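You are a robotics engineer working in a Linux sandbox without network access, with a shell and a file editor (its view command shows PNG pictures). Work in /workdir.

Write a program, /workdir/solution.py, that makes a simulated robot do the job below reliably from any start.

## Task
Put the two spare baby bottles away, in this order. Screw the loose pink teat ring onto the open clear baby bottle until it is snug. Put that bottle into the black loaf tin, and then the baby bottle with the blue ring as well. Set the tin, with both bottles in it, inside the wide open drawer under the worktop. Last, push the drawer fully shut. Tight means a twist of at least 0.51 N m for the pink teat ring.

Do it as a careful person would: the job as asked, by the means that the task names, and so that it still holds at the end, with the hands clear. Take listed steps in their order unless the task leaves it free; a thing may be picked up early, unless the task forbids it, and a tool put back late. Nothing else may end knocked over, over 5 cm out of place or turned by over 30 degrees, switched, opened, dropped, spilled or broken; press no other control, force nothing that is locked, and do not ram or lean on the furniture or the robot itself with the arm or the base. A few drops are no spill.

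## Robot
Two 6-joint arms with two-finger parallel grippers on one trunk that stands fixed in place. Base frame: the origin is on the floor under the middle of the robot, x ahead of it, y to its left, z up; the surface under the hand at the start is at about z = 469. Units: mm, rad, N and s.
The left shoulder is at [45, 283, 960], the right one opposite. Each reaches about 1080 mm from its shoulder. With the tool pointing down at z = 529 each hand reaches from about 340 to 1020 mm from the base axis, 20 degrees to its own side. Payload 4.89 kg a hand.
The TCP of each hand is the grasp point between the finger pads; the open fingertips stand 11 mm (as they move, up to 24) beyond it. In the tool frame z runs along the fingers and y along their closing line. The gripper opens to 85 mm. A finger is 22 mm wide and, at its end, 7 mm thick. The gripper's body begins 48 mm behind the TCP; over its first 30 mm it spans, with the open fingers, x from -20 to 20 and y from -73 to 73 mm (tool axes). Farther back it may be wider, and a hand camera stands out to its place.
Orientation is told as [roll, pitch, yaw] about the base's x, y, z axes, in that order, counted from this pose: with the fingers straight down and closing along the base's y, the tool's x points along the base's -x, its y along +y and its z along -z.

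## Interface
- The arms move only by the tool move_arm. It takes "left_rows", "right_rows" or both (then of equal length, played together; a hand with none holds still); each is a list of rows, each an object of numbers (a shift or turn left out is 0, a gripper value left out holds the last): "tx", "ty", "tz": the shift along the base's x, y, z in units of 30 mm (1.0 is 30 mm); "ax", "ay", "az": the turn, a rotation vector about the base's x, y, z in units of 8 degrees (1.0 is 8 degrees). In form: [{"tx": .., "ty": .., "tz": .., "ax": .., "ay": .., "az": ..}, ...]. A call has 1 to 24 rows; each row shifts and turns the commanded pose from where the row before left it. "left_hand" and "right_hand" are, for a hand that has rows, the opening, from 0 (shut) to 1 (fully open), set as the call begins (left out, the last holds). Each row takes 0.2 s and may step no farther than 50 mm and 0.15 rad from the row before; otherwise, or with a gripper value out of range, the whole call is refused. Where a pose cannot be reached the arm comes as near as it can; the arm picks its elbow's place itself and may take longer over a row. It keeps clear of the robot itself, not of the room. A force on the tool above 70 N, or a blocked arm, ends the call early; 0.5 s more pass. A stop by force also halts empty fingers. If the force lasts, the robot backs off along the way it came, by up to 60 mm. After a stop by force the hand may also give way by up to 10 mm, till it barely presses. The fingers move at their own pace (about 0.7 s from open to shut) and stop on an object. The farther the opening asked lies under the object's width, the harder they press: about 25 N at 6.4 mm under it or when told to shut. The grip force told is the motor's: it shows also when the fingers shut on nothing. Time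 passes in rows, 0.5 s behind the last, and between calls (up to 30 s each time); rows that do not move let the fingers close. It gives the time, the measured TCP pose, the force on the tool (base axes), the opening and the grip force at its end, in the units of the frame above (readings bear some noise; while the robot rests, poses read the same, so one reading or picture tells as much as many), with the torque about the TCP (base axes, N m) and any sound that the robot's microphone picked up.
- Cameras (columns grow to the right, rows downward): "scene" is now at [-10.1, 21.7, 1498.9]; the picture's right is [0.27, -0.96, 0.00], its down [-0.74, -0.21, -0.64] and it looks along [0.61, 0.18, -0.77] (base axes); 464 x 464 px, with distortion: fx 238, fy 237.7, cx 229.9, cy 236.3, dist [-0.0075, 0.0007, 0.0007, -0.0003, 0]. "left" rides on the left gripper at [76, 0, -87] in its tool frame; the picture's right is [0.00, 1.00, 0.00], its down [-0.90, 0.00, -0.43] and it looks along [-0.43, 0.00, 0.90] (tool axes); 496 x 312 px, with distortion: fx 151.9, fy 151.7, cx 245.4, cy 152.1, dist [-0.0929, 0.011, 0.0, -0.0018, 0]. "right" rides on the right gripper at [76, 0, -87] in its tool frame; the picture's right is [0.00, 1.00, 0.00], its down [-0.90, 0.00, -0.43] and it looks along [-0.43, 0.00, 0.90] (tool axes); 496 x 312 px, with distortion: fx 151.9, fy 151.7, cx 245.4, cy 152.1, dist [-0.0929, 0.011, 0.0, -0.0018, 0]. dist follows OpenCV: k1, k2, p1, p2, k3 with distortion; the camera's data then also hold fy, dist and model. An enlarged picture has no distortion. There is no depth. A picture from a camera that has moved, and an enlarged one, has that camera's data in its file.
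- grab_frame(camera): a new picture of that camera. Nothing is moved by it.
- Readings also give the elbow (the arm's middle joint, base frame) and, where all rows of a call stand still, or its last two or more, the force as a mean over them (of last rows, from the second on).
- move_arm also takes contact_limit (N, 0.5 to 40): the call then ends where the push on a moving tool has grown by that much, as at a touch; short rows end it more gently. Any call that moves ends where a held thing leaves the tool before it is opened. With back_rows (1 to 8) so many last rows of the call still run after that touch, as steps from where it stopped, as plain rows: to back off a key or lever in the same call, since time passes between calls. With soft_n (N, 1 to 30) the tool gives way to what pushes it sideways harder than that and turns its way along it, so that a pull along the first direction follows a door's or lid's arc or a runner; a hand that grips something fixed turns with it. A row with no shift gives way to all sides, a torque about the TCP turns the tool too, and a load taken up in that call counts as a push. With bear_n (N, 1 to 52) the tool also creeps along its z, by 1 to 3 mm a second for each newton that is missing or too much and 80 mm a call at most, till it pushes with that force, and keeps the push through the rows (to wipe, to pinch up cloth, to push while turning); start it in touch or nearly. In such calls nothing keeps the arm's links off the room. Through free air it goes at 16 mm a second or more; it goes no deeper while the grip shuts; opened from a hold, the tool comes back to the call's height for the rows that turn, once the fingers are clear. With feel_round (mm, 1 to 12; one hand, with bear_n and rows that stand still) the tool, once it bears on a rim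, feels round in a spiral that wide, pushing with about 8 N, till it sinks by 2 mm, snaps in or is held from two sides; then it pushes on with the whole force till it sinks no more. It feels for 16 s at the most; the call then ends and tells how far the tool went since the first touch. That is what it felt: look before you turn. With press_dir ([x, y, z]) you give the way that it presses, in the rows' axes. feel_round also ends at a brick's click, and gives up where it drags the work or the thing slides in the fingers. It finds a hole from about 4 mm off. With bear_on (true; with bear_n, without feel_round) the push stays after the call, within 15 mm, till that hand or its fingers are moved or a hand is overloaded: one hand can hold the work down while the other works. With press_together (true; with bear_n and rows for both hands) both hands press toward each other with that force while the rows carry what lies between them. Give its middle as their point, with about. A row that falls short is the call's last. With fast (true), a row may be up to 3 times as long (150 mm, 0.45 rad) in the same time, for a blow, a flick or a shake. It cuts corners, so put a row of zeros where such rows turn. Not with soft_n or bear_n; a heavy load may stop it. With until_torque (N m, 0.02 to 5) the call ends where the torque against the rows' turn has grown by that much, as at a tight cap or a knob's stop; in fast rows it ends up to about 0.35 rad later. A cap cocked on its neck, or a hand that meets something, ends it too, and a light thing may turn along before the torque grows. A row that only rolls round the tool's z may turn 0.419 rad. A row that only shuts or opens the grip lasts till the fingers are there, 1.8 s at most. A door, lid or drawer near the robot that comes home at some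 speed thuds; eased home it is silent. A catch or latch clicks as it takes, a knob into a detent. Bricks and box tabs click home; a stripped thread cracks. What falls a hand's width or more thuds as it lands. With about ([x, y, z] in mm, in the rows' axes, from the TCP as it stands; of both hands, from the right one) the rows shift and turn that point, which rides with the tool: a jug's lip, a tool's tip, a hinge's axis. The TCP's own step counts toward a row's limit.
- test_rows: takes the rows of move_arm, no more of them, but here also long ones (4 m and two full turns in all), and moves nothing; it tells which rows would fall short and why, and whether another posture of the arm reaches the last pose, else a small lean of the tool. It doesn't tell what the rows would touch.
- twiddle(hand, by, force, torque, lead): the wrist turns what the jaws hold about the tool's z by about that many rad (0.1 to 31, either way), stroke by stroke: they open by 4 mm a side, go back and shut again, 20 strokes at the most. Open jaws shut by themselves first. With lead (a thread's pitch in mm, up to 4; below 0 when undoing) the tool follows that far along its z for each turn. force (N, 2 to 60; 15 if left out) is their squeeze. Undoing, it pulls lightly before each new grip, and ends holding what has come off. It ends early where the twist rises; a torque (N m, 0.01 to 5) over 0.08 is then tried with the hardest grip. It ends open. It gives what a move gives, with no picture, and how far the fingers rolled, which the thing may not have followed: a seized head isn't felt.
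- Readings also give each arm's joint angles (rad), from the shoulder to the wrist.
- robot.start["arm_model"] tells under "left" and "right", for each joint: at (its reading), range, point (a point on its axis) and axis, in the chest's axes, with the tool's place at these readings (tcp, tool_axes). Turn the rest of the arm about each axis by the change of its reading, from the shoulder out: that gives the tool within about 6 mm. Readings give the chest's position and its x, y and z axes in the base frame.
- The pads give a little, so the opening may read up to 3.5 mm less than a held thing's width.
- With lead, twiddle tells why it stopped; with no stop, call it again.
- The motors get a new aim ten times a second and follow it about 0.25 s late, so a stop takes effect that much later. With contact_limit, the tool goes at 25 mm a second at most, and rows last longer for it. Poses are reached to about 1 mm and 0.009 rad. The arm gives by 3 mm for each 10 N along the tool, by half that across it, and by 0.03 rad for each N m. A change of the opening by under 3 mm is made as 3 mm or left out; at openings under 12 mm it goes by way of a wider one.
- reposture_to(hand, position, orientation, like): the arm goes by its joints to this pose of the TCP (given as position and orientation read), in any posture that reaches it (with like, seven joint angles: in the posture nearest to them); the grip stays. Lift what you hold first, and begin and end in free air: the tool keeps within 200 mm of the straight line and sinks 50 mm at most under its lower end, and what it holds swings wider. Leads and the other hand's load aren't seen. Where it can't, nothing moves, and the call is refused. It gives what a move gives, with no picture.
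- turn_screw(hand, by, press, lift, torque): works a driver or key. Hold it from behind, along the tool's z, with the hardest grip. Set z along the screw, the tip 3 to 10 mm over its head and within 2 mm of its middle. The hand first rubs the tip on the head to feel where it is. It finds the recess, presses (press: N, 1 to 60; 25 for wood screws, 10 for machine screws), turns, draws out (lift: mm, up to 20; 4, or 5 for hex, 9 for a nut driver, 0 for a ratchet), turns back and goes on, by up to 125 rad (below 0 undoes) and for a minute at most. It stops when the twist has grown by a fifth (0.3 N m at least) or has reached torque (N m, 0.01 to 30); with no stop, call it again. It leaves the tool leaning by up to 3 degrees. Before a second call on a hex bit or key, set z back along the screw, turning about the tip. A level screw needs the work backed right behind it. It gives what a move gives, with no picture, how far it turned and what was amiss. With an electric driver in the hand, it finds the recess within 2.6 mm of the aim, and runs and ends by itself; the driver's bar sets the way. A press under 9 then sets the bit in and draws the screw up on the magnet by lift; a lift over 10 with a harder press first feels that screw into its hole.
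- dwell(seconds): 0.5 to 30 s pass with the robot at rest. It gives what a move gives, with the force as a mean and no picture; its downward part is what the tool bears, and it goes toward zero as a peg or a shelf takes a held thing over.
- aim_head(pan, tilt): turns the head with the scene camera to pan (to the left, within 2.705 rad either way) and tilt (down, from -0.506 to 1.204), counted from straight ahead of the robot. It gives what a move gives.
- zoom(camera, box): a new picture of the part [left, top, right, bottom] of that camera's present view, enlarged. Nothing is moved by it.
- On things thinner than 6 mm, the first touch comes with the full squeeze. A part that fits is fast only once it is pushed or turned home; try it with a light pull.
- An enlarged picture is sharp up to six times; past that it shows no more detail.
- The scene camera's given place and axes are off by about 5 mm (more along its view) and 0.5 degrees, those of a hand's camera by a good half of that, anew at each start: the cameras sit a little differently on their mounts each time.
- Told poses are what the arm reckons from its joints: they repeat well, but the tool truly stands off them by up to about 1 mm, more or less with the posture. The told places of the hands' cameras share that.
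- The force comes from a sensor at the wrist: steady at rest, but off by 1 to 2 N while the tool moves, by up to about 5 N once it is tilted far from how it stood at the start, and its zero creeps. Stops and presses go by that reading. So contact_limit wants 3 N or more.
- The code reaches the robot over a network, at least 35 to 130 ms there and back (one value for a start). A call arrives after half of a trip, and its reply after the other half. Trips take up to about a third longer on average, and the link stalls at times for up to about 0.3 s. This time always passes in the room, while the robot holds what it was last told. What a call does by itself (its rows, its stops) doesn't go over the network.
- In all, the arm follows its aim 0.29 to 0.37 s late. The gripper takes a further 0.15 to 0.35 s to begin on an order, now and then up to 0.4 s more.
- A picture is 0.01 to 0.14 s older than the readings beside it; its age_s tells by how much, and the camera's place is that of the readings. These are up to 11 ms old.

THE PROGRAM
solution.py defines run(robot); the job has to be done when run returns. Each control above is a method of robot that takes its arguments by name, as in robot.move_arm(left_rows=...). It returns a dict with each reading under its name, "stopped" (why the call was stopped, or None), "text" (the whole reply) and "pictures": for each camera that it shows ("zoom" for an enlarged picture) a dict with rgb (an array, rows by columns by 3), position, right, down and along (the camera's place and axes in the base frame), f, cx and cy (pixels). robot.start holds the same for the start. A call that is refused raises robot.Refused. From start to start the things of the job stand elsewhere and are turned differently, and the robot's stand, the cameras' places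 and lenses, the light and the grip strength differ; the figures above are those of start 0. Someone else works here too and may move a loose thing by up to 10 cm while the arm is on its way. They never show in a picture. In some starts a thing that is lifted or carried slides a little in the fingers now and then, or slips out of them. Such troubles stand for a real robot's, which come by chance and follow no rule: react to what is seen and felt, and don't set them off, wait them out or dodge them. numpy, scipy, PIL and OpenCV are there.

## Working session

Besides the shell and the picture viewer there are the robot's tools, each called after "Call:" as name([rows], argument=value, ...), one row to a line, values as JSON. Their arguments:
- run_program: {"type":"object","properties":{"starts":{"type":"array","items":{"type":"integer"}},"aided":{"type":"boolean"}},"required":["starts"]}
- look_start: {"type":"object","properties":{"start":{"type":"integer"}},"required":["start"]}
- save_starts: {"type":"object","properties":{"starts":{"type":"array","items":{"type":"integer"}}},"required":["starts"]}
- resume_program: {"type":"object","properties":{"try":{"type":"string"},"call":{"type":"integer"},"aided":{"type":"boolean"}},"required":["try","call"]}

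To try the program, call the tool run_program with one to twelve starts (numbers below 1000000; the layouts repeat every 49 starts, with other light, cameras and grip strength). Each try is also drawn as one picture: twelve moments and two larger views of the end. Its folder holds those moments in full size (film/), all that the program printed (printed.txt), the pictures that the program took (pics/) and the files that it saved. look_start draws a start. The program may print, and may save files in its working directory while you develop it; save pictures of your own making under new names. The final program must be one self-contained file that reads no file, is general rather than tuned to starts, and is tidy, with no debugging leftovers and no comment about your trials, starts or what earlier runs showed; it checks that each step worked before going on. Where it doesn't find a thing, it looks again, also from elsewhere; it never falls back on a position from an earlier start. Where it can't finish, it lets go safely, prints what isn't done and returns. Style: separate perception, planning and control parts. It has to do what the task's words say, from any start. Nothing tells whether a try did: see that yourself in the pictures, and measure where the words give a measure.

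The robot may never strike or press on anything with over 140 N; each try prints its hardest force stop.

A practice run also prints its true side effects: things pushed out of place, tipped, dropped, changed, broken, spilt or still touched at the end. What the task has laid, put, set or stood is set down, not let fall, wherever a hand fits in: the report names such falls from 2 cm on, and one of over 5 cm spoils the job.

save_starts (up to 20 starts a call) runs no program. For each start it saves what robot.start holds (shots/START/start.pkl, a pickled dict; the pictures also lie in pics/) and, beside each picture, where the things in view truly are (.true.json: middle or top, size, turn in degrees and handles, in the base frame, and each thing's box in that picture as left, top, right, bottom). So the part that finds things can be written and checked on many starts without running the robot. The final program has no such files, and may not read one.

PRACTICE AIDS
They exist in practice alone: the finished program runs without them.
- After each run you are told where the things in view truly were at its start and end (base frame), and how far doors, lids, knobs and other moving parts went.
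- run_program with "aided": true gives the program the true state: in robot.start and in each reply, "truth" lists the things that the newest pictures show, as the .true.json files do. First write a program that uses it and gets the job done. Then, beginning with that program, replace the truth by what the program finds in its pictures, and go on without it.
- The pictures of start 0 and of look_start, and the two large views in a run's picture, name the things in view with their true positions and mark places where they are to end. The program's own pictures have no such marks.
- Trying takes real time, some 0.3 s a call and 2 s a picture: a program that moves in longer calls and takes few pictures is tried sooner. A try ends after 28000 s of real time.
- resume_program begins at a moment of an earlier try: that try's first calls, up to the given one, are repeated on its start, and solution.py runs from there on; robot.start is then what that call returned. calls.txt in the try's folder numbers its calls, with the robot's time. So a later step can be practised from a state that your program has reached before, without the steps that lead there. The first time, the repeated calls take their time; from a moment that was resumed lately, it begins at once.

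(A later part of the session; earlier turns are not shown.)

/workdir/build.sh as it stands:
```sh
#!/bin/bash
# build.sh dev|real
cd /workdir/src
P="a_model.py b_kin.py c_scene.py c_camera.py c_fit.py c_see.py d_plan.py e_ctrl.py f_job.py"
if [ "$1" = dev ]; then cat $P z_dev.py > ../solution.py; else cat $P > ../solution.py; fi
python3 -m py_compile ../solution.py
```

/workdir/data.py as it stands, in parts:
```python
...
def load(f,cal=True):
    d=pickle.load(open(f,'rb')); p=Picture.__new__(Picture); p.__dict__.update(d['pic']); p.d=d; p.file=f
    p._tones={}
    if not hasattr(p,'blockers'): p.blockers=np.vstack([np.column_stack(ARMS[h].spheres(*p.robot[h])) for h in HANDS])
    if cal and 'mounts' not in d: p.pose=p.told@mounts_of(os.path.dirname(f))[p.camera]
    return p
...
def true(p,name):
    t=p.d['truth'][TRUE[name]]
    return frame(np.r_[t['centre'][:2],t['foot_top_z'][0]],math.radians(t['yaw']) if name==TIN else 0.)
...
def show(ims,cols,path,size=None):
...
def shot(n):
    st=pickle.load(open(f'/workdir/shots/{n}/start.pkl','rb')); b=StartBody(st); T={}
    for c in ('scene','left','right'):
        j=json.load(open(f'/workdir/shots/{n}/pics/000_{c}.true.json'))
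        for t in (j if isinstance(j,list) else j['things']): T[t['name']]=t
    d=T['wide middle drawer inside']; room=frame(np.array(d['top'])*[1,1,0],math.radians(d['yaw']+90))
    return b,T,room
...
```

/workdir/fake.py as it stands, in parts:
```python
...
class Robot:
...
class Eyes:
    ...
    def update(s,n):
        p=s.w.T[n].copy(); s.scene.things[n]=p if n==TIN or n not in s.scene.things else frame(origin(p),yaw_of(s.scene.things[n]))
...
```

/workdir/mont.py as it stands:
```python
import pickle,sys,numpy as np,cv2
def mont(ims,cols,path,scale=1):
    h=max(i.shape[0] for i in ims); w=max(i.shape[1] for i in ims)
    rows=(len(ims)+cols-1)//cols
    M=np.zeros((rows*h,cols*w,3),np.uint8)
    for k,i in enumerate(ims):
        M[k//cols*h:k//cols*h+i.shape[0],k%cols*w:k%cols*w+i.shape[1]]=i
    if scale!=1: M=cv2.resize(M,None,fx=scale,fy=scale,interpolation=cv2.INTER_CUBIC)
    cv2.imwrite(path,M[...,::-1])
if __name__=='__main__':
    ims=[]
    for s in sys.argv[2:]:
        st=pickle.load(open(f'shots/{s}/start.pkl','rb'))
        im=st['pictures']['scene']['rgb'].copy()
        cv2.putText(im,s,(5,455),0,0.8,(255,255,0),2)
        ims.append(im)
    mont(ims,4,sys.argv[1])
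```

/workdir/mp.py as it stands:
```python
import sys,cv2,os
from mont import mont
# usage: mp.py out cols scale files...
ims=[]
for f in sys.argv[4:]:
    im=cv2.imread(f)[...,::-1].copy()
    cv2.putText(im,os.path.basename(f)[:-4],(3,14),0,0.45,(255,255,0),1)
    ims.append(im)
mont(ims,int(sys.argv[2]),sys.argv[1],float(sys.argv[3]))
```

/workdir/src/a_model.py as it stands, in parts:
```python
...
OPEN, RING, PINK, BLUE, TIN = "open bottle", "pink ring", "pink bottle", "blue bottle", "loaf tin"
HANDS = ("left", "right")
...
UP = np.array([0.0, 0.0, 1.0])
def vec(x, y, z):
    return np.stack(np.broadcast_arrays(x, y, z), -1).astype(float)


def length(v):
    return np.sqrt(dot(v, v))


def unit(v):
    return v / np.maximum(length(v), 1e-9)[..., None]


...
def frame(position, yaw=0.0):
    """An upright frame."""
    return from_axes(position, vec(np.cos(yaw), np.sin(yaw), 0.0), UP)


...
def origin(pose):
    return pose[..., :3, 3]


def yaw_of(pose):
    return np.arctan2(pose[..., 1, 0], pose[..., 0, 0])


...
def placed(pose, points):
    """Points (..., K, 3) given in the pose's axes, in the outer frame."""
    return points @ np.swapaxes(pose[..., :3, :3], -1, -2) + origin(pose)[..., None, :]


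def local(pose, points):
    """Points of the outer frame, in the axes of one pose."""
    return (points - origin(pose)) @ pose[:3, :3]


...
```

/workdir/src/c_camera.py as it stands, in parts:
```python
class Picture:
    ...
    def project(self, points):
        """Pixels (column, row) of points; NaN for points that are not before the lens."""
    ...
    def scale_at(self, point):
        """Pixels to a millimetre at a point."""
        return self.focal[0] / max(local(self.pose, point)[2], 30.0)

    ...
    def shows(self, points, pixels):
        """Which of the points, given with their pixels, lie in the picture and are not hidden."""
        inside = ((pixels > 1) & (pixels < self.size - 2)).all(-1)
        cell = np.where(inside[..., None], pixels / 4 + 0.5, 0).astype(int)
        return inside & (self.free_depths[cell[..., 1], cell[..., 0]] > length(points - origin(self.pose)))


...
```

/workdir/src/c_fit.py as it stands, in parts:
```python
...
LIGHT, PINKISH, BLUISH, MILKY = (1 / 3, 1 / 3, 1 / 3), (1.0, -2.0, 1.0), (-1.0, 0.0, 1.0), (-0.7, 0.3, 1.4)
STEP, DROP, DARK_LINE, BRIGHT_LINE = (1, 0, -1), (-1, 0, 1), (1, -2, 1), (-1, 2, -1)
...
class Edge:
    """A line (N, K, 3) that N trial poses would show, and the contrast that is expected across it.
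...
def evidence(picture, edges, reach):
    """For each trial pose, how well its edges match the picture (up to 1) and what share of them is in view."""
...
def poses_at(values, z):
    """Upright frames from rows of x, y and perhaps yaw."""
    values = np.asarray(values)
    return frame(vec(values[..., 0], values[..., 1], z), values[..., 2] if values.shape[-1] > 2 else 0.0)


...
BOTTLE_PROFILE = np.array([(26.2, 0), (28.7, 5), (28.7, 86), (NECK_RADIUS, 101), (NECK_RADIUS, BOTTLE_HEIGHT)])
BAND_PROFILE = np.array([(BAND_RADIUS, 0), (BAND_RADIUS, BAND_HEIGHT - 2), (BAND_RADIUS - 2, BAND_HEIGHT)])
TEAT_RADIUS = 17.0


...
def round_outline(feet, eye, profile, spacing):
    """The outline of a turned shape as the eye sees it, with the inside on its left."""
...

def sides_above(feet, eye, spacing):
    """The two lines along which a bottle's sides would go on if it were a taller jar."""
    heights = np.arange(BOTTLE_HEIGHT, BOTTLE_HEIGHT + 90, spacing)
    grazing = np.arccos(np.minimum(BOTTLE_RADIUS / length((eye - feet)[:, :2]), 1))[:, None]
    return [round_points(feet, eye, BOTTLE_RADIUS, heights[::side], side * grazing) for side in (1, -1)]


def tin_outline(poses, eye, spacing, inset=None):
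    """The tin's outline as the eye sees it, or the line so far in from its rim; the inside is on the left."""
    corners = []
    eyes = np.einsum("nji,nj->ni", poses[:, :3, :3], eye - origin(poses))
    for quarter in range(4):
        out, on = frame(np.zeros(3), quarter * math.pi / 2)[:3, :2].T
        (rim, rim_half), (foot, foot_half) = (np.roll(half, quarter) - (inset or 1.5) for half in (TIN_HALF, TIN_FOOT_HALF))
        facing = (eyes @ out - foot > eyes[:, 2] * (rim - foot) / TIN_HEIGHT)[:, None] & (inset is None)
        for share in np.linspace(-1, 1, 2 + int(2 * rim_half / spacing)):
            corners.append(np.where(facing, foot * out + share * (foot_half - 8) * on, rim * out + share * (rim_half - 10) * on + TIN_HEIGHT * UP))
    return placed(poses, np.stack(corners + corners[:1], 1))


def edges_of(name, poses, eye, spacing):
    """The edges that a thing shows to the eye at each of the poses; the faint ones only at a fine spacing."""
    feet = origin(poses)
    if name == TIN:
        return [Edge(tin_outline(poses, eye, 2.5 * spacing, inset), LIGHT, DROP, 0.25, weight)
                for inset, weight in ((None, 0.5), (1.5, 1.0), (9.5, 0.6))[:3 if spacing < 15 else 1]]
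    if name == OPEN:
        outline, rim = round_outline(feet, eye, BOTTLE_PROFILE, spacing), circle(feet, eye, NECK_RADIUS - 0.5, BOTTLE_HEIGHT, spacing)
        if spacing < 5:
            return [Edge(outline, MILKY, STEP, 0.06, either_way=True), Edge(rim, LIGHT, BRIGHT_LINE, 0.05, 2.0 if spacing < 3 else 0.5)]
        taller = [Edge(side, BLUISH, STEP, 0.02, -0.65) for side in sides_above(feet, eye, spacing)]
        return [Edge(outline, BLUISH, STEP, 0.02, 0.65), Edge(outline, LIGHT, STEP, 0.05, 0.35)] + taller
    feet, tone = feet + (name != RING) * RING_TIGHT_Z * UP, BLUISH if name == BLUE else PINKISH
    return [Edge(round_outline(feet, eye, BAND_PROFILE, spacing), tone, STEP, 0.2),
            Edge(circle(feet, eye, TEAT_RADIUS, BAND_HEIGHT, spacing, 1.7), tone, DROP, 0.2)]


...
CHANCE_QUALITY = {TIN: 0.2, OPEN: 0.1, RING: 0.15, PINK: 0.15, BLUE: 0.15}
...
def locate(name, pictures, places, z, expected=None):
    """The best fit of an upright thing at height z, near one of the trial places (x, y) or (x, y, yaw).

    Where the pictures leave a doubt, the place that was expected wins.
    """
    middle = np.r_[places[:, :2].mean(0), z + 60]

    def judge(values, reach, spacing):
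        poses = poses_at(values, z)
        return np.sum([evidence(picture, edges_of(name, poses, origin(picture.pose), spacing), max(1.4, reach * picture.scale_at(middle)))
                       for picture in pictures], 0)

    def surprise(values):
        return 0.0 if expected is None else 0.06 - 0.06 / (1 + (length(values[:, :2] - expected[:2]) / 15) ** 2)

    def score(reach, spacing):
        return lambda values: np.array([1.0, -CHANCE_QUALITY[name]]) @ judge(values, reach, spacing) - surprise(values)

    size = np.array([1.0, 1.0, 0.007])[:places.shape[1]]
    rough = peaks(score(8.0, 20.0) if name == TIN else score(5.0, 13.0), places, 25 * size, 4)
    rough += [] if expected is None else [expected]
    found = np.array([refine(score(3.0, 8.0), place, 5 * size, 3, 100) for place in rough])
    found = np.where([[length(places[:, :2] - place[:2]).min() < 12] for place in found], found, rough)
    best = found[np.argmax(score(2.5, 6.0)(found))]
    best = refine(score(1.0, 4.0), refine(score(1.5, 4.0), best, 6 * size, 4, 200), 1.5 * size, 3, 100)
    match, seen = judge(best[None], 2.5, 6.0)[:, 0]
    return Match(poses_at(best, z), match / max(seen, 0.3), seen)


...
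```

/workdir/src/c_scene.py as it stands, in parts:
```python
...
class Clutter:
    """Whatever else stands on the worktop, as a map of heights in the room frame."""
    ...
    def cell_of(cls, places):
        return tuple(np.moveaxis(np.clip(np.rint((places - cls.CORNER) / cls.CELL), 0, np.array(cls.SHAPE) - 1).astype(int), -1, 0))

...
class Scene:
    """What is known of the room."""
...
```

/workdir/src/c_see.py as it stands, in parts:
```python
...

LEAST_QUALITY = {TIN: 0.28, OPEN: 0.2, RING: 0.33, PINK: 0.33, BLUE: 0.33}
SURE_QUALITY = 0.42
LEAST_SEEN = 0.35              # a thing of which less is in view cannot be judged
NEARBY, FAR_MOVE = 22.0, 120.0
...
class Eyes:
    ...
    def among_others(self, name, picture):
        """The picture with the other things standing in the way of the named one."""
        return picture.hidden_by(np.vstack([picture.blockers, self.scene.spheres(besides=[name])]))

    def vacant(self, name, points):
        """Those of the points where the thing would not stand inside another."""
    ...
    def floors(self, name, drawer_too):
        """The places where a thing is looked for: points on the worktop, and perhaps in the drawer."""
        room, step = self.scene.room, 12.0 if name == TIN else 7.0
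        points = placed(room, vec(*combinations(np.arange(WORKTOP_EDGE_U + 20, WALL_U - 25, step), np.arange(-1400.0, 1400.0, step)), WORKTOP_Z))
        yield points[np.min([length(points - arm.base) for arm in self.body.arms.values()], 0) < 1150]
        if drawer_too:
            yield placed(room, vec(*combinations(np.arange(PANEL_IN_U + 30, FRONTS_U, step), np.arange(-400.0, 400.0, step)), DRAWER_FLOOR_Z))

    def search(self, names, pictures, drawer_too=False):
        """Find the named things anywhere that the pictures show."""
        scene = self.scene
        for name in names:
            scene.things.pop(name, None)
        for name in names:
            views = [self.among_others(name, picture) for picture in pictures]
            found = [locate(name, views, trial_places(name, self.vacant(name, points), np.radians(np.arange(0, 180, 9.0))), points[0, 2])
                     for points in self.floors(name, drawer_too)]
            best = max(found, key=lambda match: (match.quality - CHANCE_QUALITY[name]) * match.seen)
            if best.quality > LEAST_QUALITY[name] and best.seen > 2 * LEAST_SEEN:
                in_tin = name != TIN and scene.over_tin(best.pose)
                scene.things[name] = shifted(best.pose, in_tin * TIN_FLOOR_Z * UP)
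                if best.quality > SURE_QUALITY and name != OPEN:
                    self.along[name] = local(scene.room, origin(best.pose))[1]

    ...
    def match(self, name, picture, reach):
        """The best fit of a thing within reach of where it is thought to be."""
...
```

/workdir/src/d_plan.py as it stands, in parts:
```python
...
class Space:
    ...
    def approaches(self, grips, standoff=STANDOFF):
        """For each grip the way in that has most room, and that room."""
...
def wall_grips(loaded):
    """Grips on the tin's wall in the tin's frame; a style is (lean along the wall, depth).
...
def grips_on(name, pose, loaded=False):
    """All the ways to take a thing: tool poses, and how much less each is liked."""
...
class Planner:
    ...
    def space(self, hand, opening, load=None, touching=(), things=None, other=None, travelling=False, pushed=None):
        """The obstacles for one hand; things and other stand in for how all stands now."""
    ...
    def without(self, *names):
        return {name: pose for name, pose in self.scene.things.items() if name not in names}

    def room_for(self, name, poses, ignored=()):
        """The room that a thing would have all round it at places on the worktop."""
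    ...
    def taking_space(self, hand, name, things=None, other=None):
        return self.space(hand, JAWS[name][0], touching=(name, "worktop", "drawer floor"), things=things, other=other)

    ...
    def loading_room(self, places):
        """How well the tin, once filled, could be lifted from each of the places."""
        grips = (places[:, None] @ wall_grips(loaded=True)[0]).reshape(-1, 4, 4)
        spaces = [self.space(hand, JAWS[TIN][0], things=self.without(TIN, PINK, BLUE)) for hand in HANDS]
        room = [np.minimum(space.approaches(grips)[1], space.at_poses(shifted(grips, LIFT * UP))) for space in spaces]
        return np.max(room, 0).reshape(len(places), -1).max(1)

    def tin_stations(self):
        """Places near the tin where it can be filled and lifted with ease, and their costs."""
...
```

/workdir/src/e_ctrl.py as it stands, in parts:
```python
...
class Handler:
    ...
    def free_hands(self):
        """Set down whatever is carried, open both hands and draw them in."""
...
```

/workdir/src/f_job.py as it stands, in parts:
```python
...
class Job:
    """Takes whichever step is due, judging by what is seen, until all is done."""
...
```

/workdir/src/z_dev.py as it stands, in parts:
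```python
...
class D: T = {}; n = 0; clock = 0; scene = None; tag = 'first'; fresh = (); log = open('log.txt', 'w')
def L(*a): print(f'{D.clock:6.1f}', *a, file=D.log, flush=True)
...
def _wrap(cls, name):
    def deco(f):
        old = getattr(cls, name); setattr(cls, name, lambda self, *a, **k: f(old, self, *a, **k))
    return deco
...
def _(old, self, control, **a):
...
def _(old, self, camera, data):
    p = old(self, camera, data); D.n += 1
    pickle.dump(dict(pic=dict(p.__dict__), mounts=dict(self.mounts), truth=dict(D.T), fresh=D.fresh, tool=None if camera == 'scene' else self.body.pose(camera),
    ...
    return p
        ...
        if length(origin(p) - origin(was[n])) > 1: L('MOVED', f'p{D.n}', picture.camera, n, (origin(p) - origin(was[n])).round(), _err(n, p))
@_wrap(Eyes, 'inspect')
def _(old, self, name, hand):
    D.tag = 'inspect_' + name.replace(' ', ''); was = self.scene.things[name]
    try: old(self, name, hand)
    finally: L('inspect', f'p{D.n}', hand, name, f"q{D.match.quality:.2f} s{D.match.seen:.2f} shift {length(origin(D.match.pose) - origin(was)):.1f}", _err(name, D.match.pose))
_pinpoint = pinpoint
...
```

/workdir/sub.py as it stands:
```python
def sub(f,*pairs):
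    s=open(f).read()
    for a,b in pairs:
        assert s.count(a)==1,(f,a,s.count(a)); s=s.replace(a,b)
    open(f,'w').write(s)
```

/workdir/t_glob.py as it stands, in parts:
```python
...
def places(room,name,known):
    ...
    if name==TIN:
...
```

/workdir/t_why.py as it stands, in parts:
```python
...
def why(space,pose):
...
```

```bash
cd /workdir; cat > t_open5.py <<'EOF'
from data import *
ims=[]
def feat(p,foot):
    e=origin(p.pose); o=[]
    line=round_outline(foot[None],e,BOTTLE_PROFILE,6.0); r=max(1.4,2.5*p.scale_at(foot))
    px=p.project(line[0]); 
    if p.shows(line[0],px).mean()<.8: return None
    up=p.project(foot+np.array([[0,0,h] for h in (30,45,60,75)])); T=np.log(cv2.GaussianBlur(p.rgb.astype(np.float32),(0,0),2)+10)
    side=unit(np.cross(UP,e-foot)); out=p.project(np.array([foot+side*s+[0,0,h] for s in (-55,55) for h in (0,15)]))
    g=lambda q: T[np.clip(q[:,1].astype(int),0,T.shape[0]-1),np.clip(q[:,0].astype(int),0,T.shape[1]-1)]
    d=np.median(g(up),0)-np.median(g(out),0)
    im=np.ascontiguousarray(p.rgb.copy()); c=px.mean(0).astype(int); h=int(np.ptp(px,axis=0).max()*.9)+5
    for q in px[::2]: im[int(q[1]),int(q[0])]=(255,255,0)
    im=cv2.copyMakeBorder(im,h,h,h,h,0)[c[1]:c[1]+2*h,c[0]:c[0]+2*h]; 
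    return d,cv2.resize(im,(180,180))
for run,false in (('019_start101',(492,-893)),('019_start102',(498,-887)),('018_start100',(552,-951)),('019_start138',(659,-1346)),('019_start121',(354,484)),('019_start99',None),('019_start130',None),('019_start116',None),('019_start119',None)):
    F=sorted(glob.glob(f'runs/{run}/p0[01]*_survey.pkl')); P=[load(f) for f in F][3:(10 if '101' in run else 6)]; room=P[-1].d['room']
    for tag,foot in (('T',origin(true(P[0],OPEN))),('F',None if false is None else placed(room,vec([false[0]],false[1],910))[0])):
        if foot is None: continue
        R=[x for x in (feat(p,foot) for p in P) if x]
        print(run[-3:],tag,' '.join(f"L{d.mean():.2f},b-r{d[2]-d[0]:.2f},pk{d[0]-2*d[1]+d[2]:.2f}" for d,_ in R))
        ims+=[i for _,i in R][:3] if tag=='F' or run[-3:] in ('t99','130','101') else []
show(ims,8,'a.png')
EOF
OMP_NUM_THREADS=1 python3 t_open5.py
```

```text
101 T L0.17,b-r0.03,pk0.01
101 F L0.22,b-r0.10,pk-0.05 L0.17,b-r0.09,pk-0.05 L0.08,b-r0.08,pk-0.04 L0.13,b-r0.09,pk-0.04 L0.18,b-r0.07,pk-0.03 L0.09,b-r0.13,pk-0.04 L0.17,b-r0.09,pk-0.02Traceback (most recent call last):
  File "/workdir/t_open5.py", line 20, in <module>
    R=[x for x in (feat(p,foot) for p in P) if x]
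                  ^^^^^^^^^^^^^^^^^^^^^^^^^
  File "/workdir/t_open5.py", line 20, in <genexpr>
    R=[x for x in (feat(p,foot) for p in P) if x]
                   ~~~~^^^^^^^^
  File "/workdir/t_open5.py", line 13, in feat
    for q in px[::2]: im[int(q[1]),int(q[0])]=(255,255,0)
                      ~~^^^^^^^^^^^^^^^^^^^^^
IndexError: index 496 is out of bounds for axis 1 with size 496
```

View /workdir/view/a.png

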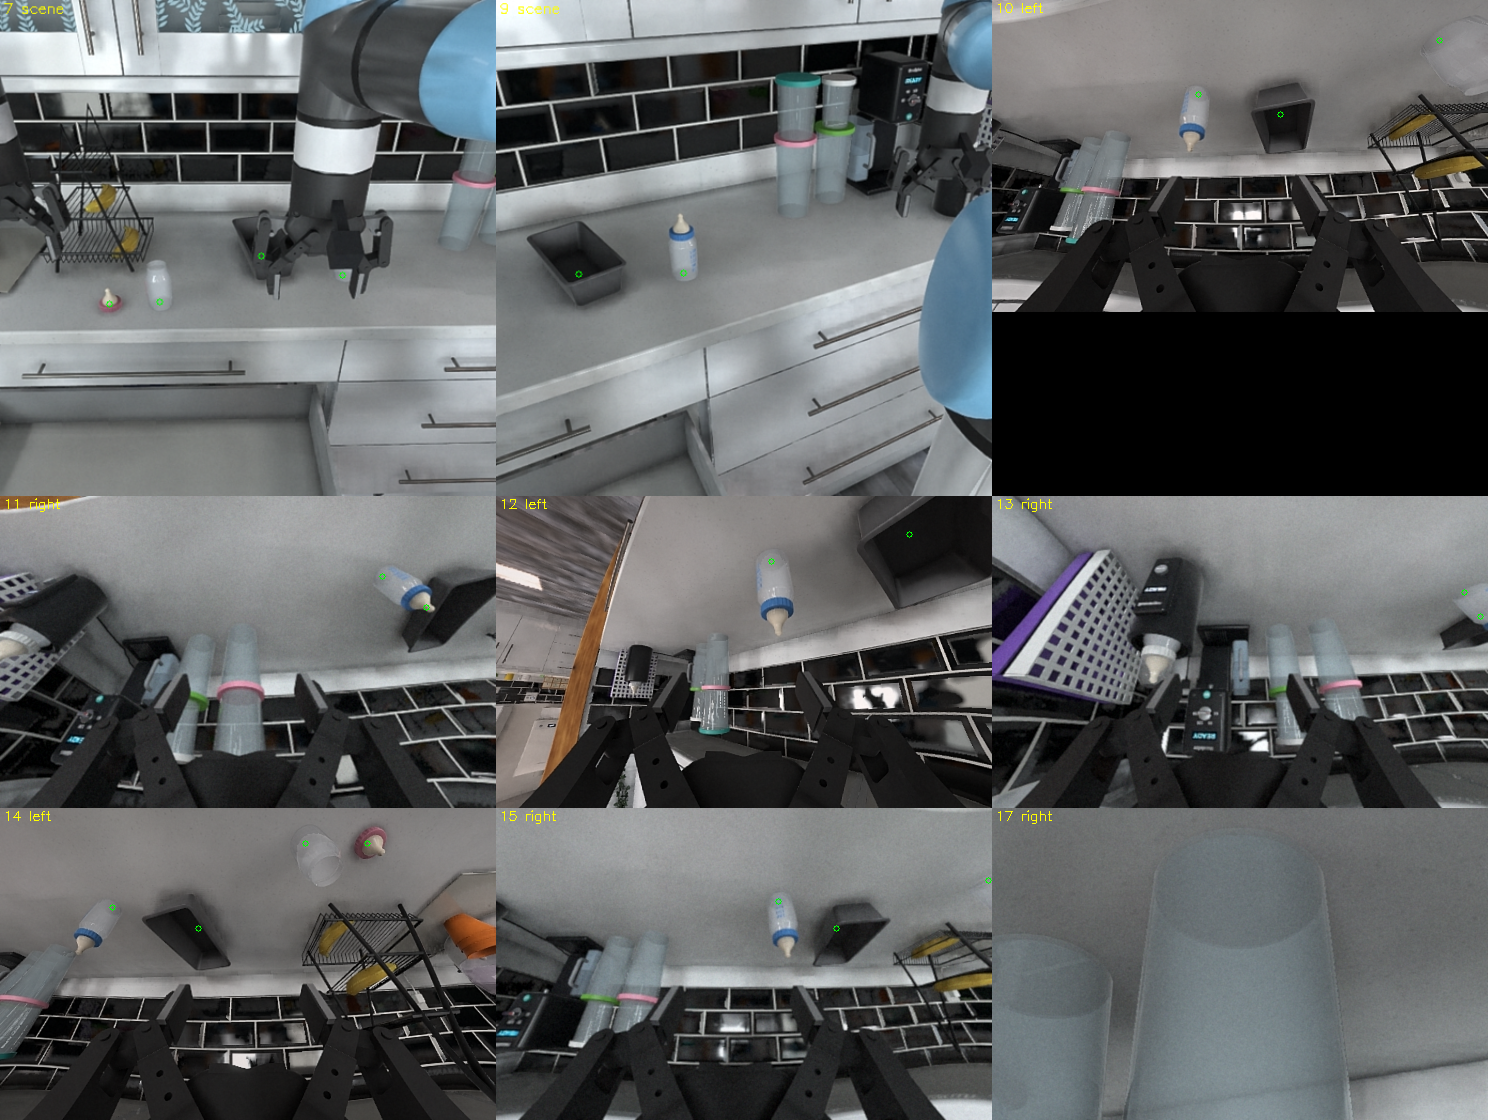

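```bash
cd /workdir; sed -i 's/if p.shows(line\[0\],px).mean()<.8/if p.shows(line[0],px).mean()<.999/' t_open5.py; OMP_NUM_THREADS=1 python3 t_open5.py
```

```text
101 T L0.17,b-r0.03,pk0.01
101 F L0.22,b-r0.10,pk-0.05 L0.17,b-r0.09,pk-0.05 L0.08,b-r0.08,pk-0.04 L0.13,b-r0.09,pk-0.04 L0.18,b-r0.07,pk-0.03 L0.09,b-r0.13,pk-0.04 L0.17,b-r0.09,pk-0.02
102 T L0.32,b-r0.07,pk0.03
102 F L0.15,b-r0.13,pk-0.04 L0.09,b-r0.12,pk-0.03
100 T L0.28,b-r0.05,pk0.01 L0.16,b-r0.03,pk0.02 L-0.04,b-r0.03,pk0.03
100 F L0.13,b-r0.05,pk-0.01 L0.11,b-r0.08,pk-0.03
138 T L0.20,b-r0.03,pk0.02 L0.18,b-r0.03,pk0.00 L0.11,b-r0.02,pk0.02
138 F L0.17,b-r0.03,pk-0.01
121 T L0.19,b-r0.05,pk0.01 L0.18,b-r0.04,pk0.02 L0.08,b-r0.04,pk0.02
121 F L-0.30,b-r-0.05,pk0.04 L0.10,b-r0.11,pk-0.02
t99 T L0.27,b-r0.05,pk0.01 L0.06,b-r0.06,pk0.01 L0.05,b-r0.04,pk0.01
130 T L0.34,b-r0.04,pk0.01 L0.31,b-r0.02,pk0.02 L0.09,b-r0.03,pk0.01
116 T L0.55,b-r0.03,pk0.04 L0.52,b-r0.01,pk0.05 L0.42,b-r0.02,pk0.01
119 T L0.56,b-r0.03,pk0.03 L0.30,b-r0.21,pk0.08 L0.45,b-r0.02,pk0.03
```

```bash
cd /workdir; cat > t_open4.py <<'EOF'
from data import *
import data
_e=edges_of
def variant(wb,wp,wl,wt,up=0.015):
    def f(name,poses,eye,spacing):
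        if name!=OPEN or spacing<5: return _e(name,poses,eye,spacing)
        feet=origin(poses); o=round_outline(feet,eye,BOTTLE_PROFILE,spacing)
        return [Edge(o,BLUISH,STEP,.02,wb),Edge(o,PINKISH,STEP,up,wp),Edge(o,LIGHT,STEP,.05,wl)]+([Edge(s,BLUISH,STEP,.02,-wt) for s in sides_above(feet,eye,spacing)] if wt else [])
    return f
V=eval(sys.argv[1])
for run in sorted(glob.glob('runs/01[89]_*')):
    F=sorted(glob.glob(run+'/p0[01]*_survey.pkl')); P=[load(f) for f in F]
    k=[i for i,f in enumerate(F) if i and int(f.split('/p')[-1][:3])!=int(F[i-1].split('/p')[-1][:3])+1]; P=P[:k[0]] if k else P
    room=P[-1].d['room']; pics=P[3:]
    T={n:true(P[-1],n) for n in (TIN,BLUE,OPEN)}; T[RING]=room@frame(vec(230,60,910))
    E=Eyes.__new__(Eyes); E.scene=Scene(room,None,{n:T[n] for n in (TIN,BLUE,RING)}); E.body=shot(0)[0]
    views=[E.among_others(OPEN,p) for p in pics]; pts=E.vacant(OPEN,next(E.floors(OPEN,False)))
    near=length((pts-origin(T[OPEN]))[:,:2])<90; o=[]
    for v in V:
        data.edges_of=variant(*v); s=''
        for sel in (near,~near):
            m=locate(OPEN,views,pts[sel,:2],910.); s+=f"q{m.quality:.2f} v{(m.quality-.1)*m.seen:5.2f} "+(f"e{length((origin(m.pose)-origin(T[OPEN]))[:2]):4.1f} / " if sel is near else f"{local(room,origin(m.pose))[1]:5.0f}")
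        o.append(s)
    print(run[-3:],' | '.join(o),flush=True)
EOF
export OMP_NUM_THREADS=1; python3 t_open4.py "[(.45,.3,.25,0),(.35,.4,.25,0)]" > o1 & python3 t_open4.py "[(.45,.3,.25,.45),(.65,1e-6,.35,0)]" > o2; wait; cat o1 o2
```

```text
100 q0.42 v 0.97 e 4.1 / q0.15 v 0.16   119 | q0.40 v 0.89 e 4.2 / q0.16 v 0.17   119
101 q0.32 v 0.43 e 3.2 / q0.16 v 0.41  -893 | q0.31 v 0.40 e 3.2 / q0.06 v-0.11   219
102 q0.36 v 0.63 e 3.5 / q0.27 v 0.17   527 | q0.34 v 0.58 e 3.5 / q0.26 v 0.16   527
103 q0.48 v 1.15 e 5.1 / q0.12 v 0.03 -1358 | q0.47 v 1.12 e 5.1 / q0.13 v 0.03 -1358
115 q0.38 v 0.70 e 8.3 / q0.28 v 0.36   492 | q0.37 v 0.67 e 8.1 / q0.27 v 0.32   492
116 q0.38 v 0.83 e 8.7 / q0.26 v 0.22   453 | q0.39 v 0.87 e 8.8 / q0.23 v 0.18   453
119 q0.34 v 0.72 e 3.5 / q0.20 v 0.29   511 | q0.36 v 0.77 e 3.6 / q0.19 v 0.28   124
121 q0.44 v 1.02 e 3.0 / q0.16 v 0.15   522 | q0.42 v 0.96 e 3.1 / q0.21 v 0.27   514
130 q0.29 v 0.58 e 2.1 / q-0.21 v-0.83   472 | q0.29 v 0.57 e 2.1 / q-0.15 v-0.68   473
138 q0.29 v 0.56 e 1.7 / q0.32 v 0.37   466 | q0.27 v 0.51 e 1.7 / q0.29 v 0.32   466
t99 q0.27 v 0.50 e 4.8 / q0.12 v 0.06   109 | q0.26 v 0.47 e 4.9 / q0.13 v 0.08   109
100 q0.43 v 1.00 e 4.1 / q0.09 v-0.03   139 | q0.48 v 1.15 e 4.2 / q0.26 v 0.40  -951
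101 q0.31 v 0.41 e 3.2 / q0.14 v 0.31  -893 | q0.35 v 0.49 e 3.2 / q0.31 v 1.49  -893
102 q0.35 v 0.62 e 3.5 / q0.21 v 0.11   470 | q0.39 v 0.72 e 3.5 / q0.27 v 0.45  -887
103 q0.49 v 1.16 e 5.0 / q0.18 v 0.23   131 | q0.54 v 1.31 e 5.2 / q0.05 v-0.10 -1024
115 q0.36 v 0.65 e 8.4 / q0.26 v 0.32   491 | q0.46 v 0.88 e 8.1 / q0.31 v 0.41   492
116 q0.37 v 0.82 e 8.8 / q0.07 v-0.10   140 | q0.38 v 0.85 e 8.7 / q0.32 v 0.22 -1370
119 q0.35 v 0.74 e 3.5 / q0.20 v 0.29   121 | q0.35 v 0.75 e 3.5 / q0.23 v 0.39   416
121 q0.46 v 1.07 e 3.0 / q0.21 v 0.26   513 | q0.50 v 1.19 e 3.0 / q0.10 v 0.01   525
130 q0.27 v 0.51 e 2.1 / q-0.11 v-0.53   477 | q0.32 v 0.67 e 2.1 / q0.22 v 0.24   514
138 q0.27 v 0.52 e 1.7 / q0.30 v 0.34   466 | q0.33 v 0.69 e 1.6 / q0.37 v 0.46   466
t99 q0.27 v 0.50 e 4.8 / q0.19 v 0.26   109 | q0.28 v 0.54 e 4.8 / q0.23 v 0.40  -889
```

```bash
cd /workdir; python3 - <<'EOF'
s=open('t_open4.py').read()
s=s.replace("+([Edge(s,BLUISH,STEP,.02,-wt) for s in sides_above(feet,eye,spacing)] if wt else [])","+[Edge(round_outline(feet,eye,np.array([(42.,0),(42,60),(42,118)]),spacing),LIGHT,STEP,us,-wt,True)]").replace("def variant(wb,wp,wl,wt,up=0.015)","def variant(wb,wp,wl,wt,us,up=0.015)")
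open('t_open4.py','w').write(s)
EOF
export OMP_NUM_THREADS=1; python3 t_open4.py "[(.4,.35,.25,.4,.2)]" > o1 & python3 t_open4.py "[(.4,.35,.25,.8,.5)]" > o2; wait; paste o1 o2
```

```text
100 q0.35 v 0.74 e 4.0 / q0.15 v 0.05   515	100 q0.35 v 0.75 e 4.0 / q0.05 v-0.05   449
101 q0.27 v 0.32 e 3.2 / q0.33 v 0.12   414	101 q0.27 v 0.32 e 3.2 / q0.34 v 0.13   415
102 q0.31 v 0.51 e 3.5 / q0.12 v 0.02   527	102 q0.31 v 0.51 e 3.5 / q0.09 v-0.01   527
103 q0.42 v 0.96 e 5.1 / q-0.00 v-0.13 -1358	103 q0.42 v 0.97 e 5.1 / q-0.02 v-0.15 -1358
115 q0.30 v 0.50 e 8.3 / q0.18 v 0.15   492	115 q0.30 v 0.48 e 8.3 / q0.17 v 0.14   492
116 q0.31 v 0.63 e 8.7 / q0.14 v 0.05   460	116 q0.31 v 0.63 e 8.8 / q0.13 v 0.04   459
119 q0.23 v 0.39 e 3.5 / q0.10 v 0.01   512	119 q0.21 v 0.34 e 3.5 / q0.01 v-0.18   818
121 q0.34 v 0.73 e 3.0 / q0.02 v-0.18   522	121 q0.33 v 0.69 e 3.0 / q0.09 v-0.04   485
130 q0.24 v 0.41 e 2.1 / q-0.28 v-1.03   472	130 q0.24 v 0.41 e 2.1 / q-0.28 v-1.02   473
138 q0.23 v 0.39 e 1.7 / q0.21 v 0.19   466	138 q0.23 v 0.40 e 1.7 / q0.20 v 0.18   466
t99 q0.21 v 0.34 e 4.8 / q0.24 v 0.07   596	t99 q0.21 v 0.33 e 4.8 / q0.22 v 0.06   596
```

```bash
cd /workdir; python3 - <<'EOF'
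from sub import sub
import re
s=open('src/c_fit.py').read()
a=s.index('def sides_above'); b=s.index('def tin_outline'); open('src/c_fit.py','w').write(s[:a]+s[b:])
sub('src/c_fit.py',
("        taller = [Edge(side, BLUISH, STEP, 0.02, -0.65) for side in sides_above(feet, eye, spacing)]\n        return [Edge(outline, BLUISH, STEP, 0.02, 0.65), Edge(outline, LIGHT, STEP, 0.05, 0.35)] + taller\n",
 "        return [Edge(outline, BLUISH, STEP, 0.02, 0.45), Edge(outline, PINKISH, STEP, 0.015, 0.3), Edge(outline, LIGHT, STEP, 0.05, 0.25)]\n"),
("TEAT_RADIUS = 17.0\n", "HALO_PROFILE = np.array([(42.0, 0), (42.0, 60), (42.0, 118)])\nTEAT_RADIUS = 17.0\n"),
('''    Where the pictures leave a doubt, the place that was expected wins.
    """
    middle = np.r_[places[:, :2].mean(0), z + 60]

    def judge(values, reach, spacing):
        poses = poses_at(values, z)
        return np.sum([evidence(picture, edges_of(name, poses, origin(picture.pose), spacing), max(1.4, reach * picture.scale_at(middle)))
                       for picture in pictures], 0)
''','''    Where the pictures leave a doubt, the place that was expected wins. With none expected, the faint
    open bottle has to stand free of other edges.
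    """
    middle = np.r_[places[:, :2].mean(0), z + 60]

    def edges(poses, eye, spacing):
        lines = edges_of(name, poses, eye, spacing)
        if name == OPEN and expected is None and spacing > 5:
            lines.append(Edge(round_outline(origin(poses), eye, HALO_PROFILE, spacing), LIGHT, STEP, 0.2, -0.4, either_way=True))
        return lines

    def judge(values, reach, spacing):
        poses = poses_at(values, z)
        return np.sum([evidence(picture, edges(poses, origin(picture.pose), spacing), max(1.4, reach * picture.scale_at(middle)))
                       for picture in pictures], 0)
'''))
sub('src/c_see.py',
("OPEN: 0.2, RING", "OPEN: 0.16, RING"),
("SURE_QUALITY = 0.42\n", "SURE_QUALITY, LEAST_PROOF = 0.42, 0.24\n"),
('''            best = max(found, key=lambda match: (match.quality - CHANCE_QUALITY[name]) * match.seen)
            if best.quality > LEAST_QUALITY[name] and best.seen > 2 * LEAST_SEEN:
''','''            proofs = [(match.quality - CHANCE_QUALITY[name]) * match.seen for match in found]
            best = found[np.argmax(proofs)]
            if best.quality > LEAST_QUALITY[name] and max(proofs) > LEAST_PROOF:
'''))
sub('src/z_dev.py', ("@_wrap(Eyes, 'inspect')\n", "@_wrap(Eyes, 'glimpse')\ndef _(old, self, name, hand):\n    if not D.tag.startswith('inspect') or getattr(D, 'done', 0): D.tag = 'glimpse_' + name.replace(' ', '')\n    old(self, name, hand)\n@_wrap(Eyes, 'inspect')\n"),
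("D.tag = 'inspect_' + name.replace(' ', ''); was", "D.done = 0; D.tag = 'inspect_' + name.replace(' ', ''); was"),
("    finally: L('inspect',", "    finally: D.done = 1; L('inspect',"))
EOF
./build.sh dev; (./fakeall.sh 0 $(seq 0 48 | grep -vwE "22|36") > o1 2>&1 &) ; cat t_why.py t_d.py
```

```text
from fake import *
import fake
def why(space,pose):
    j=space.arm.solve(pose)
    if space.arm.leeway(j)<=0: return 'unreach %.0f'%space.arm.leeway(j)
    pose,links,lr=space.arm.links(j[None])
    carried=placed(pose,space.carried[:,:3]); c=np.concatenate([links,carried],1); r=np.r_[lr,space.carried[:,3]]
    o={'lee':(float(space.arm.leeway(j)),-1)}
    g=(space.clutter.distance(c)-r)[0]; o['clutter']=(g.min(),g.argmin())
    for name,block,half in space.boxes:
        p=space._part(name); g=(box_distance(block,half,c[:,p])-r[p])[0]; o[name]=(g.min(),g.argmin())
    for name,balls in space.balls:
        p=space._part(name); o[name]=(ball_gaps(c[:,p],r[p],balls[:,:3],balls[:,3])[0],-1)
    o['self']=(ball_gaps(carried,space.carried[:,3],links[:,:17],lr[:17])[0],-1)
    return ' '.join(f'{k}:{v[0]:.0f}#{v[1]}' for k,v in sorted(o.items(),key=lambda kv:kv[1][0])[:2])
if __name__=='__main__':
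    fake.MOST_SETBACKS=1
    c0=Planner.carry
    def carry(self,hand,name,grip,goals,costs):
        r=c0(self,hand,name,grip,goals,costs)
        if r is None and name==RING:
            sp=self.carrying_space(hand,name,grip); t=goals[0]@np.linalg.inv(self.scene.things[name])@grip
            print('placings',[(round(v),round(t,2)) for v,e,t in self.placings(hand,name,grip,goals,costs)],why(sp,grip),'|',why(sp,t),self.taking_space(hand,name,self.without(name)).approaches(t[None])[1],file=sys.stderr)
        return r
    Planner.carry=carry
    f0=Planner.free_way
    def fw(self,hand,goal,load=None):
        r=f0(self,hand,goal,load)
        if r is None:
            sp=self.space(hand,85,travelling=True); print('noway',why(sp,self.body.pose(hand)),'|',why(sp,goal),origin(goal),file=sys.stderr)
        return r
    Planner.free_way=fw
    for n in map(int,sys.argv[2:]): print(sim(n,int(sys.argv[1]))[2])
from t_why import *
def setup(s):
    st=pickle.load(open(f'shots/{s}/start.pkl','rb')); sc=layout(s); b=Body(st); P=Planner(sc,b)
    for h in HANDS: b.q[h]=b.arms[h].solve(P.rest_poses(h)[0])
    print(s,origin(sc.room),{k:np.round(local(sc.room,origin(v))[:2]) for k,v in sc.things.items()}, {h:np.round(local(sc.room,b.arms[h].base)) for h in HANDS},np.degrees(yaw_of(sc.things[TIN])-yaw_of(sc.room)))
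    return sc,b,P
if __name__=='__main__':
    sc,b,P=setup(36)
    sc.things[PINK]=sc.room@frame(vec(231,-200,910)); del sc.things[OPEN],sc.things[RING]
    print('loading',P.loading_room(sc.things[TIN][None]))
    g,c=P.tin_stations(); print(len(g),[(np.round(local(sc.room,origin(x))[:2]),round(math.degrees(yaw_of(x)-yaw_of(sc.room)))) for x in g[:5]])
    G,pen=grips_on(TIN,sc.things[TIN])
    for h in HANDS:
        sp=P.taking_space(h,TIN)
        W,r=sp.approaches(G); k=np.argsort(-r)[:4]
        for i in k:
            print(h,desc(G[i]),'room %.0f'%r[i],[why(sp,p) for p in W[i][[0,2,3,5]]])
    sc,b,P=setup(17)
    h,g=P.choose_grip(OPEN,frame(placed(sc.room,vec([255],199,910))),np.zeros(1))
    W,r=P.taking_space(h,OPEN).approaches(g[None]); print(r,W[0,:,2,3],why(P.space(h,85,travelling=True),W[0,0]),why(P.space(h,85,travelling=True),b.arms[h].pose(b.q[h])))
```

```bash
cd /workdir; cat > t_d2.py <<'EOF'
from t_why import *
import fake
def setup(s):
    R=Robot(s,0); J=Job(R); J.handler.free_hands(); sc=J.scene; sc.things.update(R.T); P=J.planner
    print(s,{k:np.round(local(sc.room,origin(v))[:2]).tolist() for k,v in sc.things.items()}, {h:np.round(local(sc.room,P.arms[h].base)).tolist() for h in HANDS},np.degrees(yaw_of(sc.things[TIN])-yaw_of(sc.room)).round())
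    return sc,J.body,P
def desc(sc,g):
    z=sc.room[:3,:3].T@g[:3,2]; return f"at {local(sc.room,origin(g)).round()} pitch {math.degrees(math.asin(-z[2])):.0f} head {math.degrees(math.atan2(z[1],z[0])):.0f}"
if __name__=='__main__':
  for s in (22,36):
    sc,b,P=setup(s)
    del sc.things[OPEN],sc.things[RING]
    print('loading',P.loading_room(sc.things[TIN][None]))
    g,c=P.tin_stations(); print(len(g),[(np.round(local(sc.room,origin(x))[:2]).tolist(),round(math.degrees(yaw_of(x)-yaw_of(sc.room)))) for x in g[:4]])
    G,pen=grips_on(TIN,sc.things[TIN])
    for h in HANDS:
        sp=P.taking_space(h,TIN)
        W,r=sp.approaches(G); k=np.argsort(-r)[:4]
        for i in k:
            if r[i]>-200: print(h,desc(sc,G[i]),'room %.0f'%r[i],[why(sp,p) for p in W[i][[0,3,5]]])
  H=fake.HM; print('   v:',' '.join(f'{v:4d}' for v in range(-60,640,30)))
  for u in range(270,680,25): print(f'u{u}:',' '.join(f'{H[Clutter.cell_of(np.array([u,v]))]:4.0f}' for v in range(-60,640,30)))
EOF
HM=hm71.pkl OMP_NUM_THREADS=1 python3 t_d2.py; python3 mp.py view/a.png 2 1.5 shots/22/pics/000_scene.png shots/36/pics/000_scene.png
```

```text
22 {'open bottle': [368.0, -100.0], 'blue bottle': [257.0, -537.0], 'loaf tin': [564.0, -167.0], 'pink ring': [230.0, 60.0]} {'left': [-50.0, 575.0, 960.0], 'right': [-644.0, -19.0, 960.0]} 55.0
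loading [-46.]
0 []
left at [ 472. -247.  972.] pitch 47 head -11 room 5 ['lee:24#-1 clutter:25#15', 'clutter:27#15 lee:56#-1', 'clutter:5#15 lee:42#-1']
left at [ 472. -247.  972.] pitch 47 head -11 room 1 ['lee:11#-1 clutter:25#15', 'lee:6#-1 clutter:27#15', 'lee:1#-1 clutter:5#15']
left at [558. -71. 974.] pitch 37 head 38 room -0 ['clutter:-20#18 lee:34#-1', 'unreach -0', 'clutter:-46#14 loaf tin:11#27']
left at [558. -71. 974.] pitch 37 head 38 room -0 ['clutter:-20#18 lee:34#-1', 'unreach -0', 'clutter:-46#14 loaf tin:-24#28']
36 {'open bottle': [402.0, -127.0], 'blue bottle': [391.0, -235.0], 'loaf tin': [564.0, -243.0], 'pink ring': [230.0, 60.0]} {'left': [-50.0, 575.0, 960.0], 'right': [-644.0, -19.0, 960.0]} 84.0
loading [-999.]
0 []
left at [ 583. -130.  961.] pitch 65 head -43 room -46 ['clutter:-46#13 wall cupboards:-39#22', 'clutter:-46#13 wall cupboards:44#22', 'clutter:-46#13 loaf tin:42#26']
left at [ 583. -130.  961.] pitch 65 head -43 room -46 ['clutter:-46#13 wall cupboards:-39#22', 'clutter:-46#13 wall cupboards:44#22', 'clutter:-46#13 loaf tin:40#28']
left at [ 583. -126.  972.] pitch 47 head -30 room -46 ['clutter:-46#15 wall cupboards:-18#22', 'clutter:-46#15 lee:62#-1', 'clutter:-46#13 loaf tin:35#27']
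left at [ 583. -126.  972.] pitch 47 head -30 room -46 ['clutter:-46#15 wall cupboards:-18#22', 'clutter:-46#15 wall cupboards:89#22', 'clutter:-46#13 loaf tin:37#26']
   v:  -60  -30    0   30   60   90  120  150  180  210  240  270  300  330  360  390  420  450  480  510  540  570  600  630
u270:    0    0    0    0    0    0    0    0    0    0    0    0    0    0  120    0    0    0    0    0    0    0    0    0
u295:    0    0    0    0    0    0    0    0    0    0    0    0    0  400  400  400  400  400    0    0  400    0    0    0
u320:    0    0    0    0    0    0    0    0    0    0    0    0    0  400  400  400  400  270  400  400  400  400  400    0
u345:    0    0    0    0  180    0    0    0    0  400  400    0    0  400  400  400  400  400  400  400  400  400  400  400
u370:    0    0    0  150  400  400  400  400  400  400  400  400    0  400  210  210  400  400  400  400  400  400  400  400
u395:    0    0  120  400  400  400  400  400  400  400  400    0  210  210  210  210  210  180  400  150  210  400  400  400
u420:    0    0  400  400  400  400  400  400  400  400  400  400  400  400  400  400  180  180  180  400  150  400  400  400
u445:    0    0  180  150  400  400  400  400  400  400  400  400  400  180  180  180  180  180  180  150  150  150  120  400
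u470:    0    0  400  400  400  400  400  400  400  400  400  400  400  400  400  400  400  150  150  150  150  150  120  120
u495:    0    0  150  400  400  400  400  400  400  400  400  400  400  400  150  150  150  150  150  150  120  120  120  120
u520:    0    0  120  400  400  400  400  400  400  400  400  400  400  400  400  400  400  400  120  120  120  120  120  120
u545:    0    0  400  400  400  400  400  400  400  400  400  400  400  400  400  120  120  400  120  400  400  120  120  120
u570:    0    0    0  400  400  400  400  400  400  400  400  400  400  400  400  400  400  400  400  400  400  400  400  400
u595:    0    0    0  400  400  400  400  400  400  400  400  400  400  400  400  400  400  400  400  400  400  400  400  400
u620:    0    0    0    0  400  400  400  400  400  400  400  400  400  400  400  400  400  400  400  400  400  400    0  400
u645:    0    0    0    0    0  400  400  400  400  400  400  400  400  400  400  400  400  400  400  400  400  400  400  400
u670:    0    0    0    0    0  400  400  400  400  400  400  400  400  400  400  400  400  400  400  400  400  400  400  400
```

View /workdir/view/a.png

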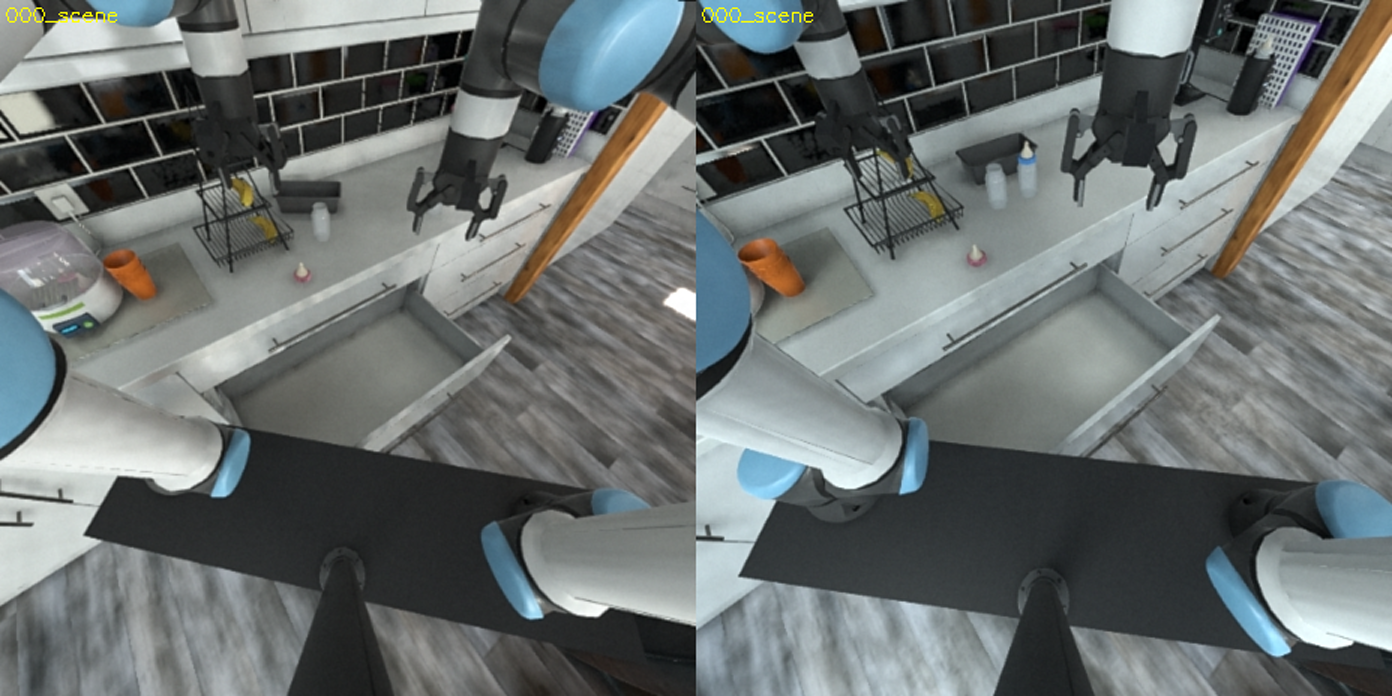

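```bash
cd /workdir; cat > t_d3.py <<'EOF'
from t_d2 import *
sc,b,P=setup(36); del sc.things[OPEN],sc.things[RING]
for u,v,y in ((236,-100,90),(236,-100,0),(236,0,90),(236,100,90),(260,-150,45),(260,-150,135)):
    pl=sc.room@frame(vec(u,v,910),math.radians(y)); G=pl@wall_grips(True)[0]
    sp=P.space('left',40,things=P.without(TIN,PINK,BLUE)); W,r=sp.approaches(G); i=np.argmax(r)
    print(u,v,y,P.room_for(TIN,pl[None]).round(),P.loading_room(pl[None]).round(),[why(sp,p) for p in W[i][[0,3,5]]])
EOF
HM=hm71.pkl OMP_NUM_THREADS=1 python3 t_d3.py; cat /tmp/p0.txt /tmp/p1.txt | cut -c1-200
```

```text
36 {'open bottle': [402.0, -127.0], 'blue bottle': [391.0, -235.0], 'loaf tin': [564.0, -243.0], 'pink ring': [230.0, 60.0]} {'left': [-50.0, 575.0, 960.0], 'right': [-644.0, -19.0, 960.0]} 84.0
236 -100 90 [50.] [19.] ['lee:35#-1 clutter:97#18', 'lee:35#-1 worktop:92#36', 'worktop:19#36 lee:38#-1']
236 -100 0 [-10.] [19.] ['clutter:35#18 wall cupboards:69#18', 'lee:23#-1 clutter:49#15', 'worktop:19#36 cupboards:41#36']
236 0 90 [44.] [19.] ['lee:43#-1 stand:100#0', 'lee:43#-1 worktop:92#36', 'worktop:19#36 cupboards:41#36']
236 100 90 [34.] [19.] ['lee:53#-1 clutter:74#18', 'lee:53#-1 clutter:72#18', 'worktop:19#36 cupboards:41#36']
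260 -150 45 [8.] [19.] ['clutter:58#18 wall cupboards:99#18', 'clutter:56#18 worktop:92#36', 'worktop:19#36 cupboards:41#36']
260 -150 135 [2.] [19.] ['lee:27#-1 clutter:79#18', 'lee:28#-1 worktop:92#36', 'worktop:19#36 lee:26#-1']
0 14s T370 c134 Ll Lr ob:lp35r28 ob:rp25r35 pr:lp90r35 pb:lp75r35 bb:rp60r35 lt:rp77r20 | Done
```

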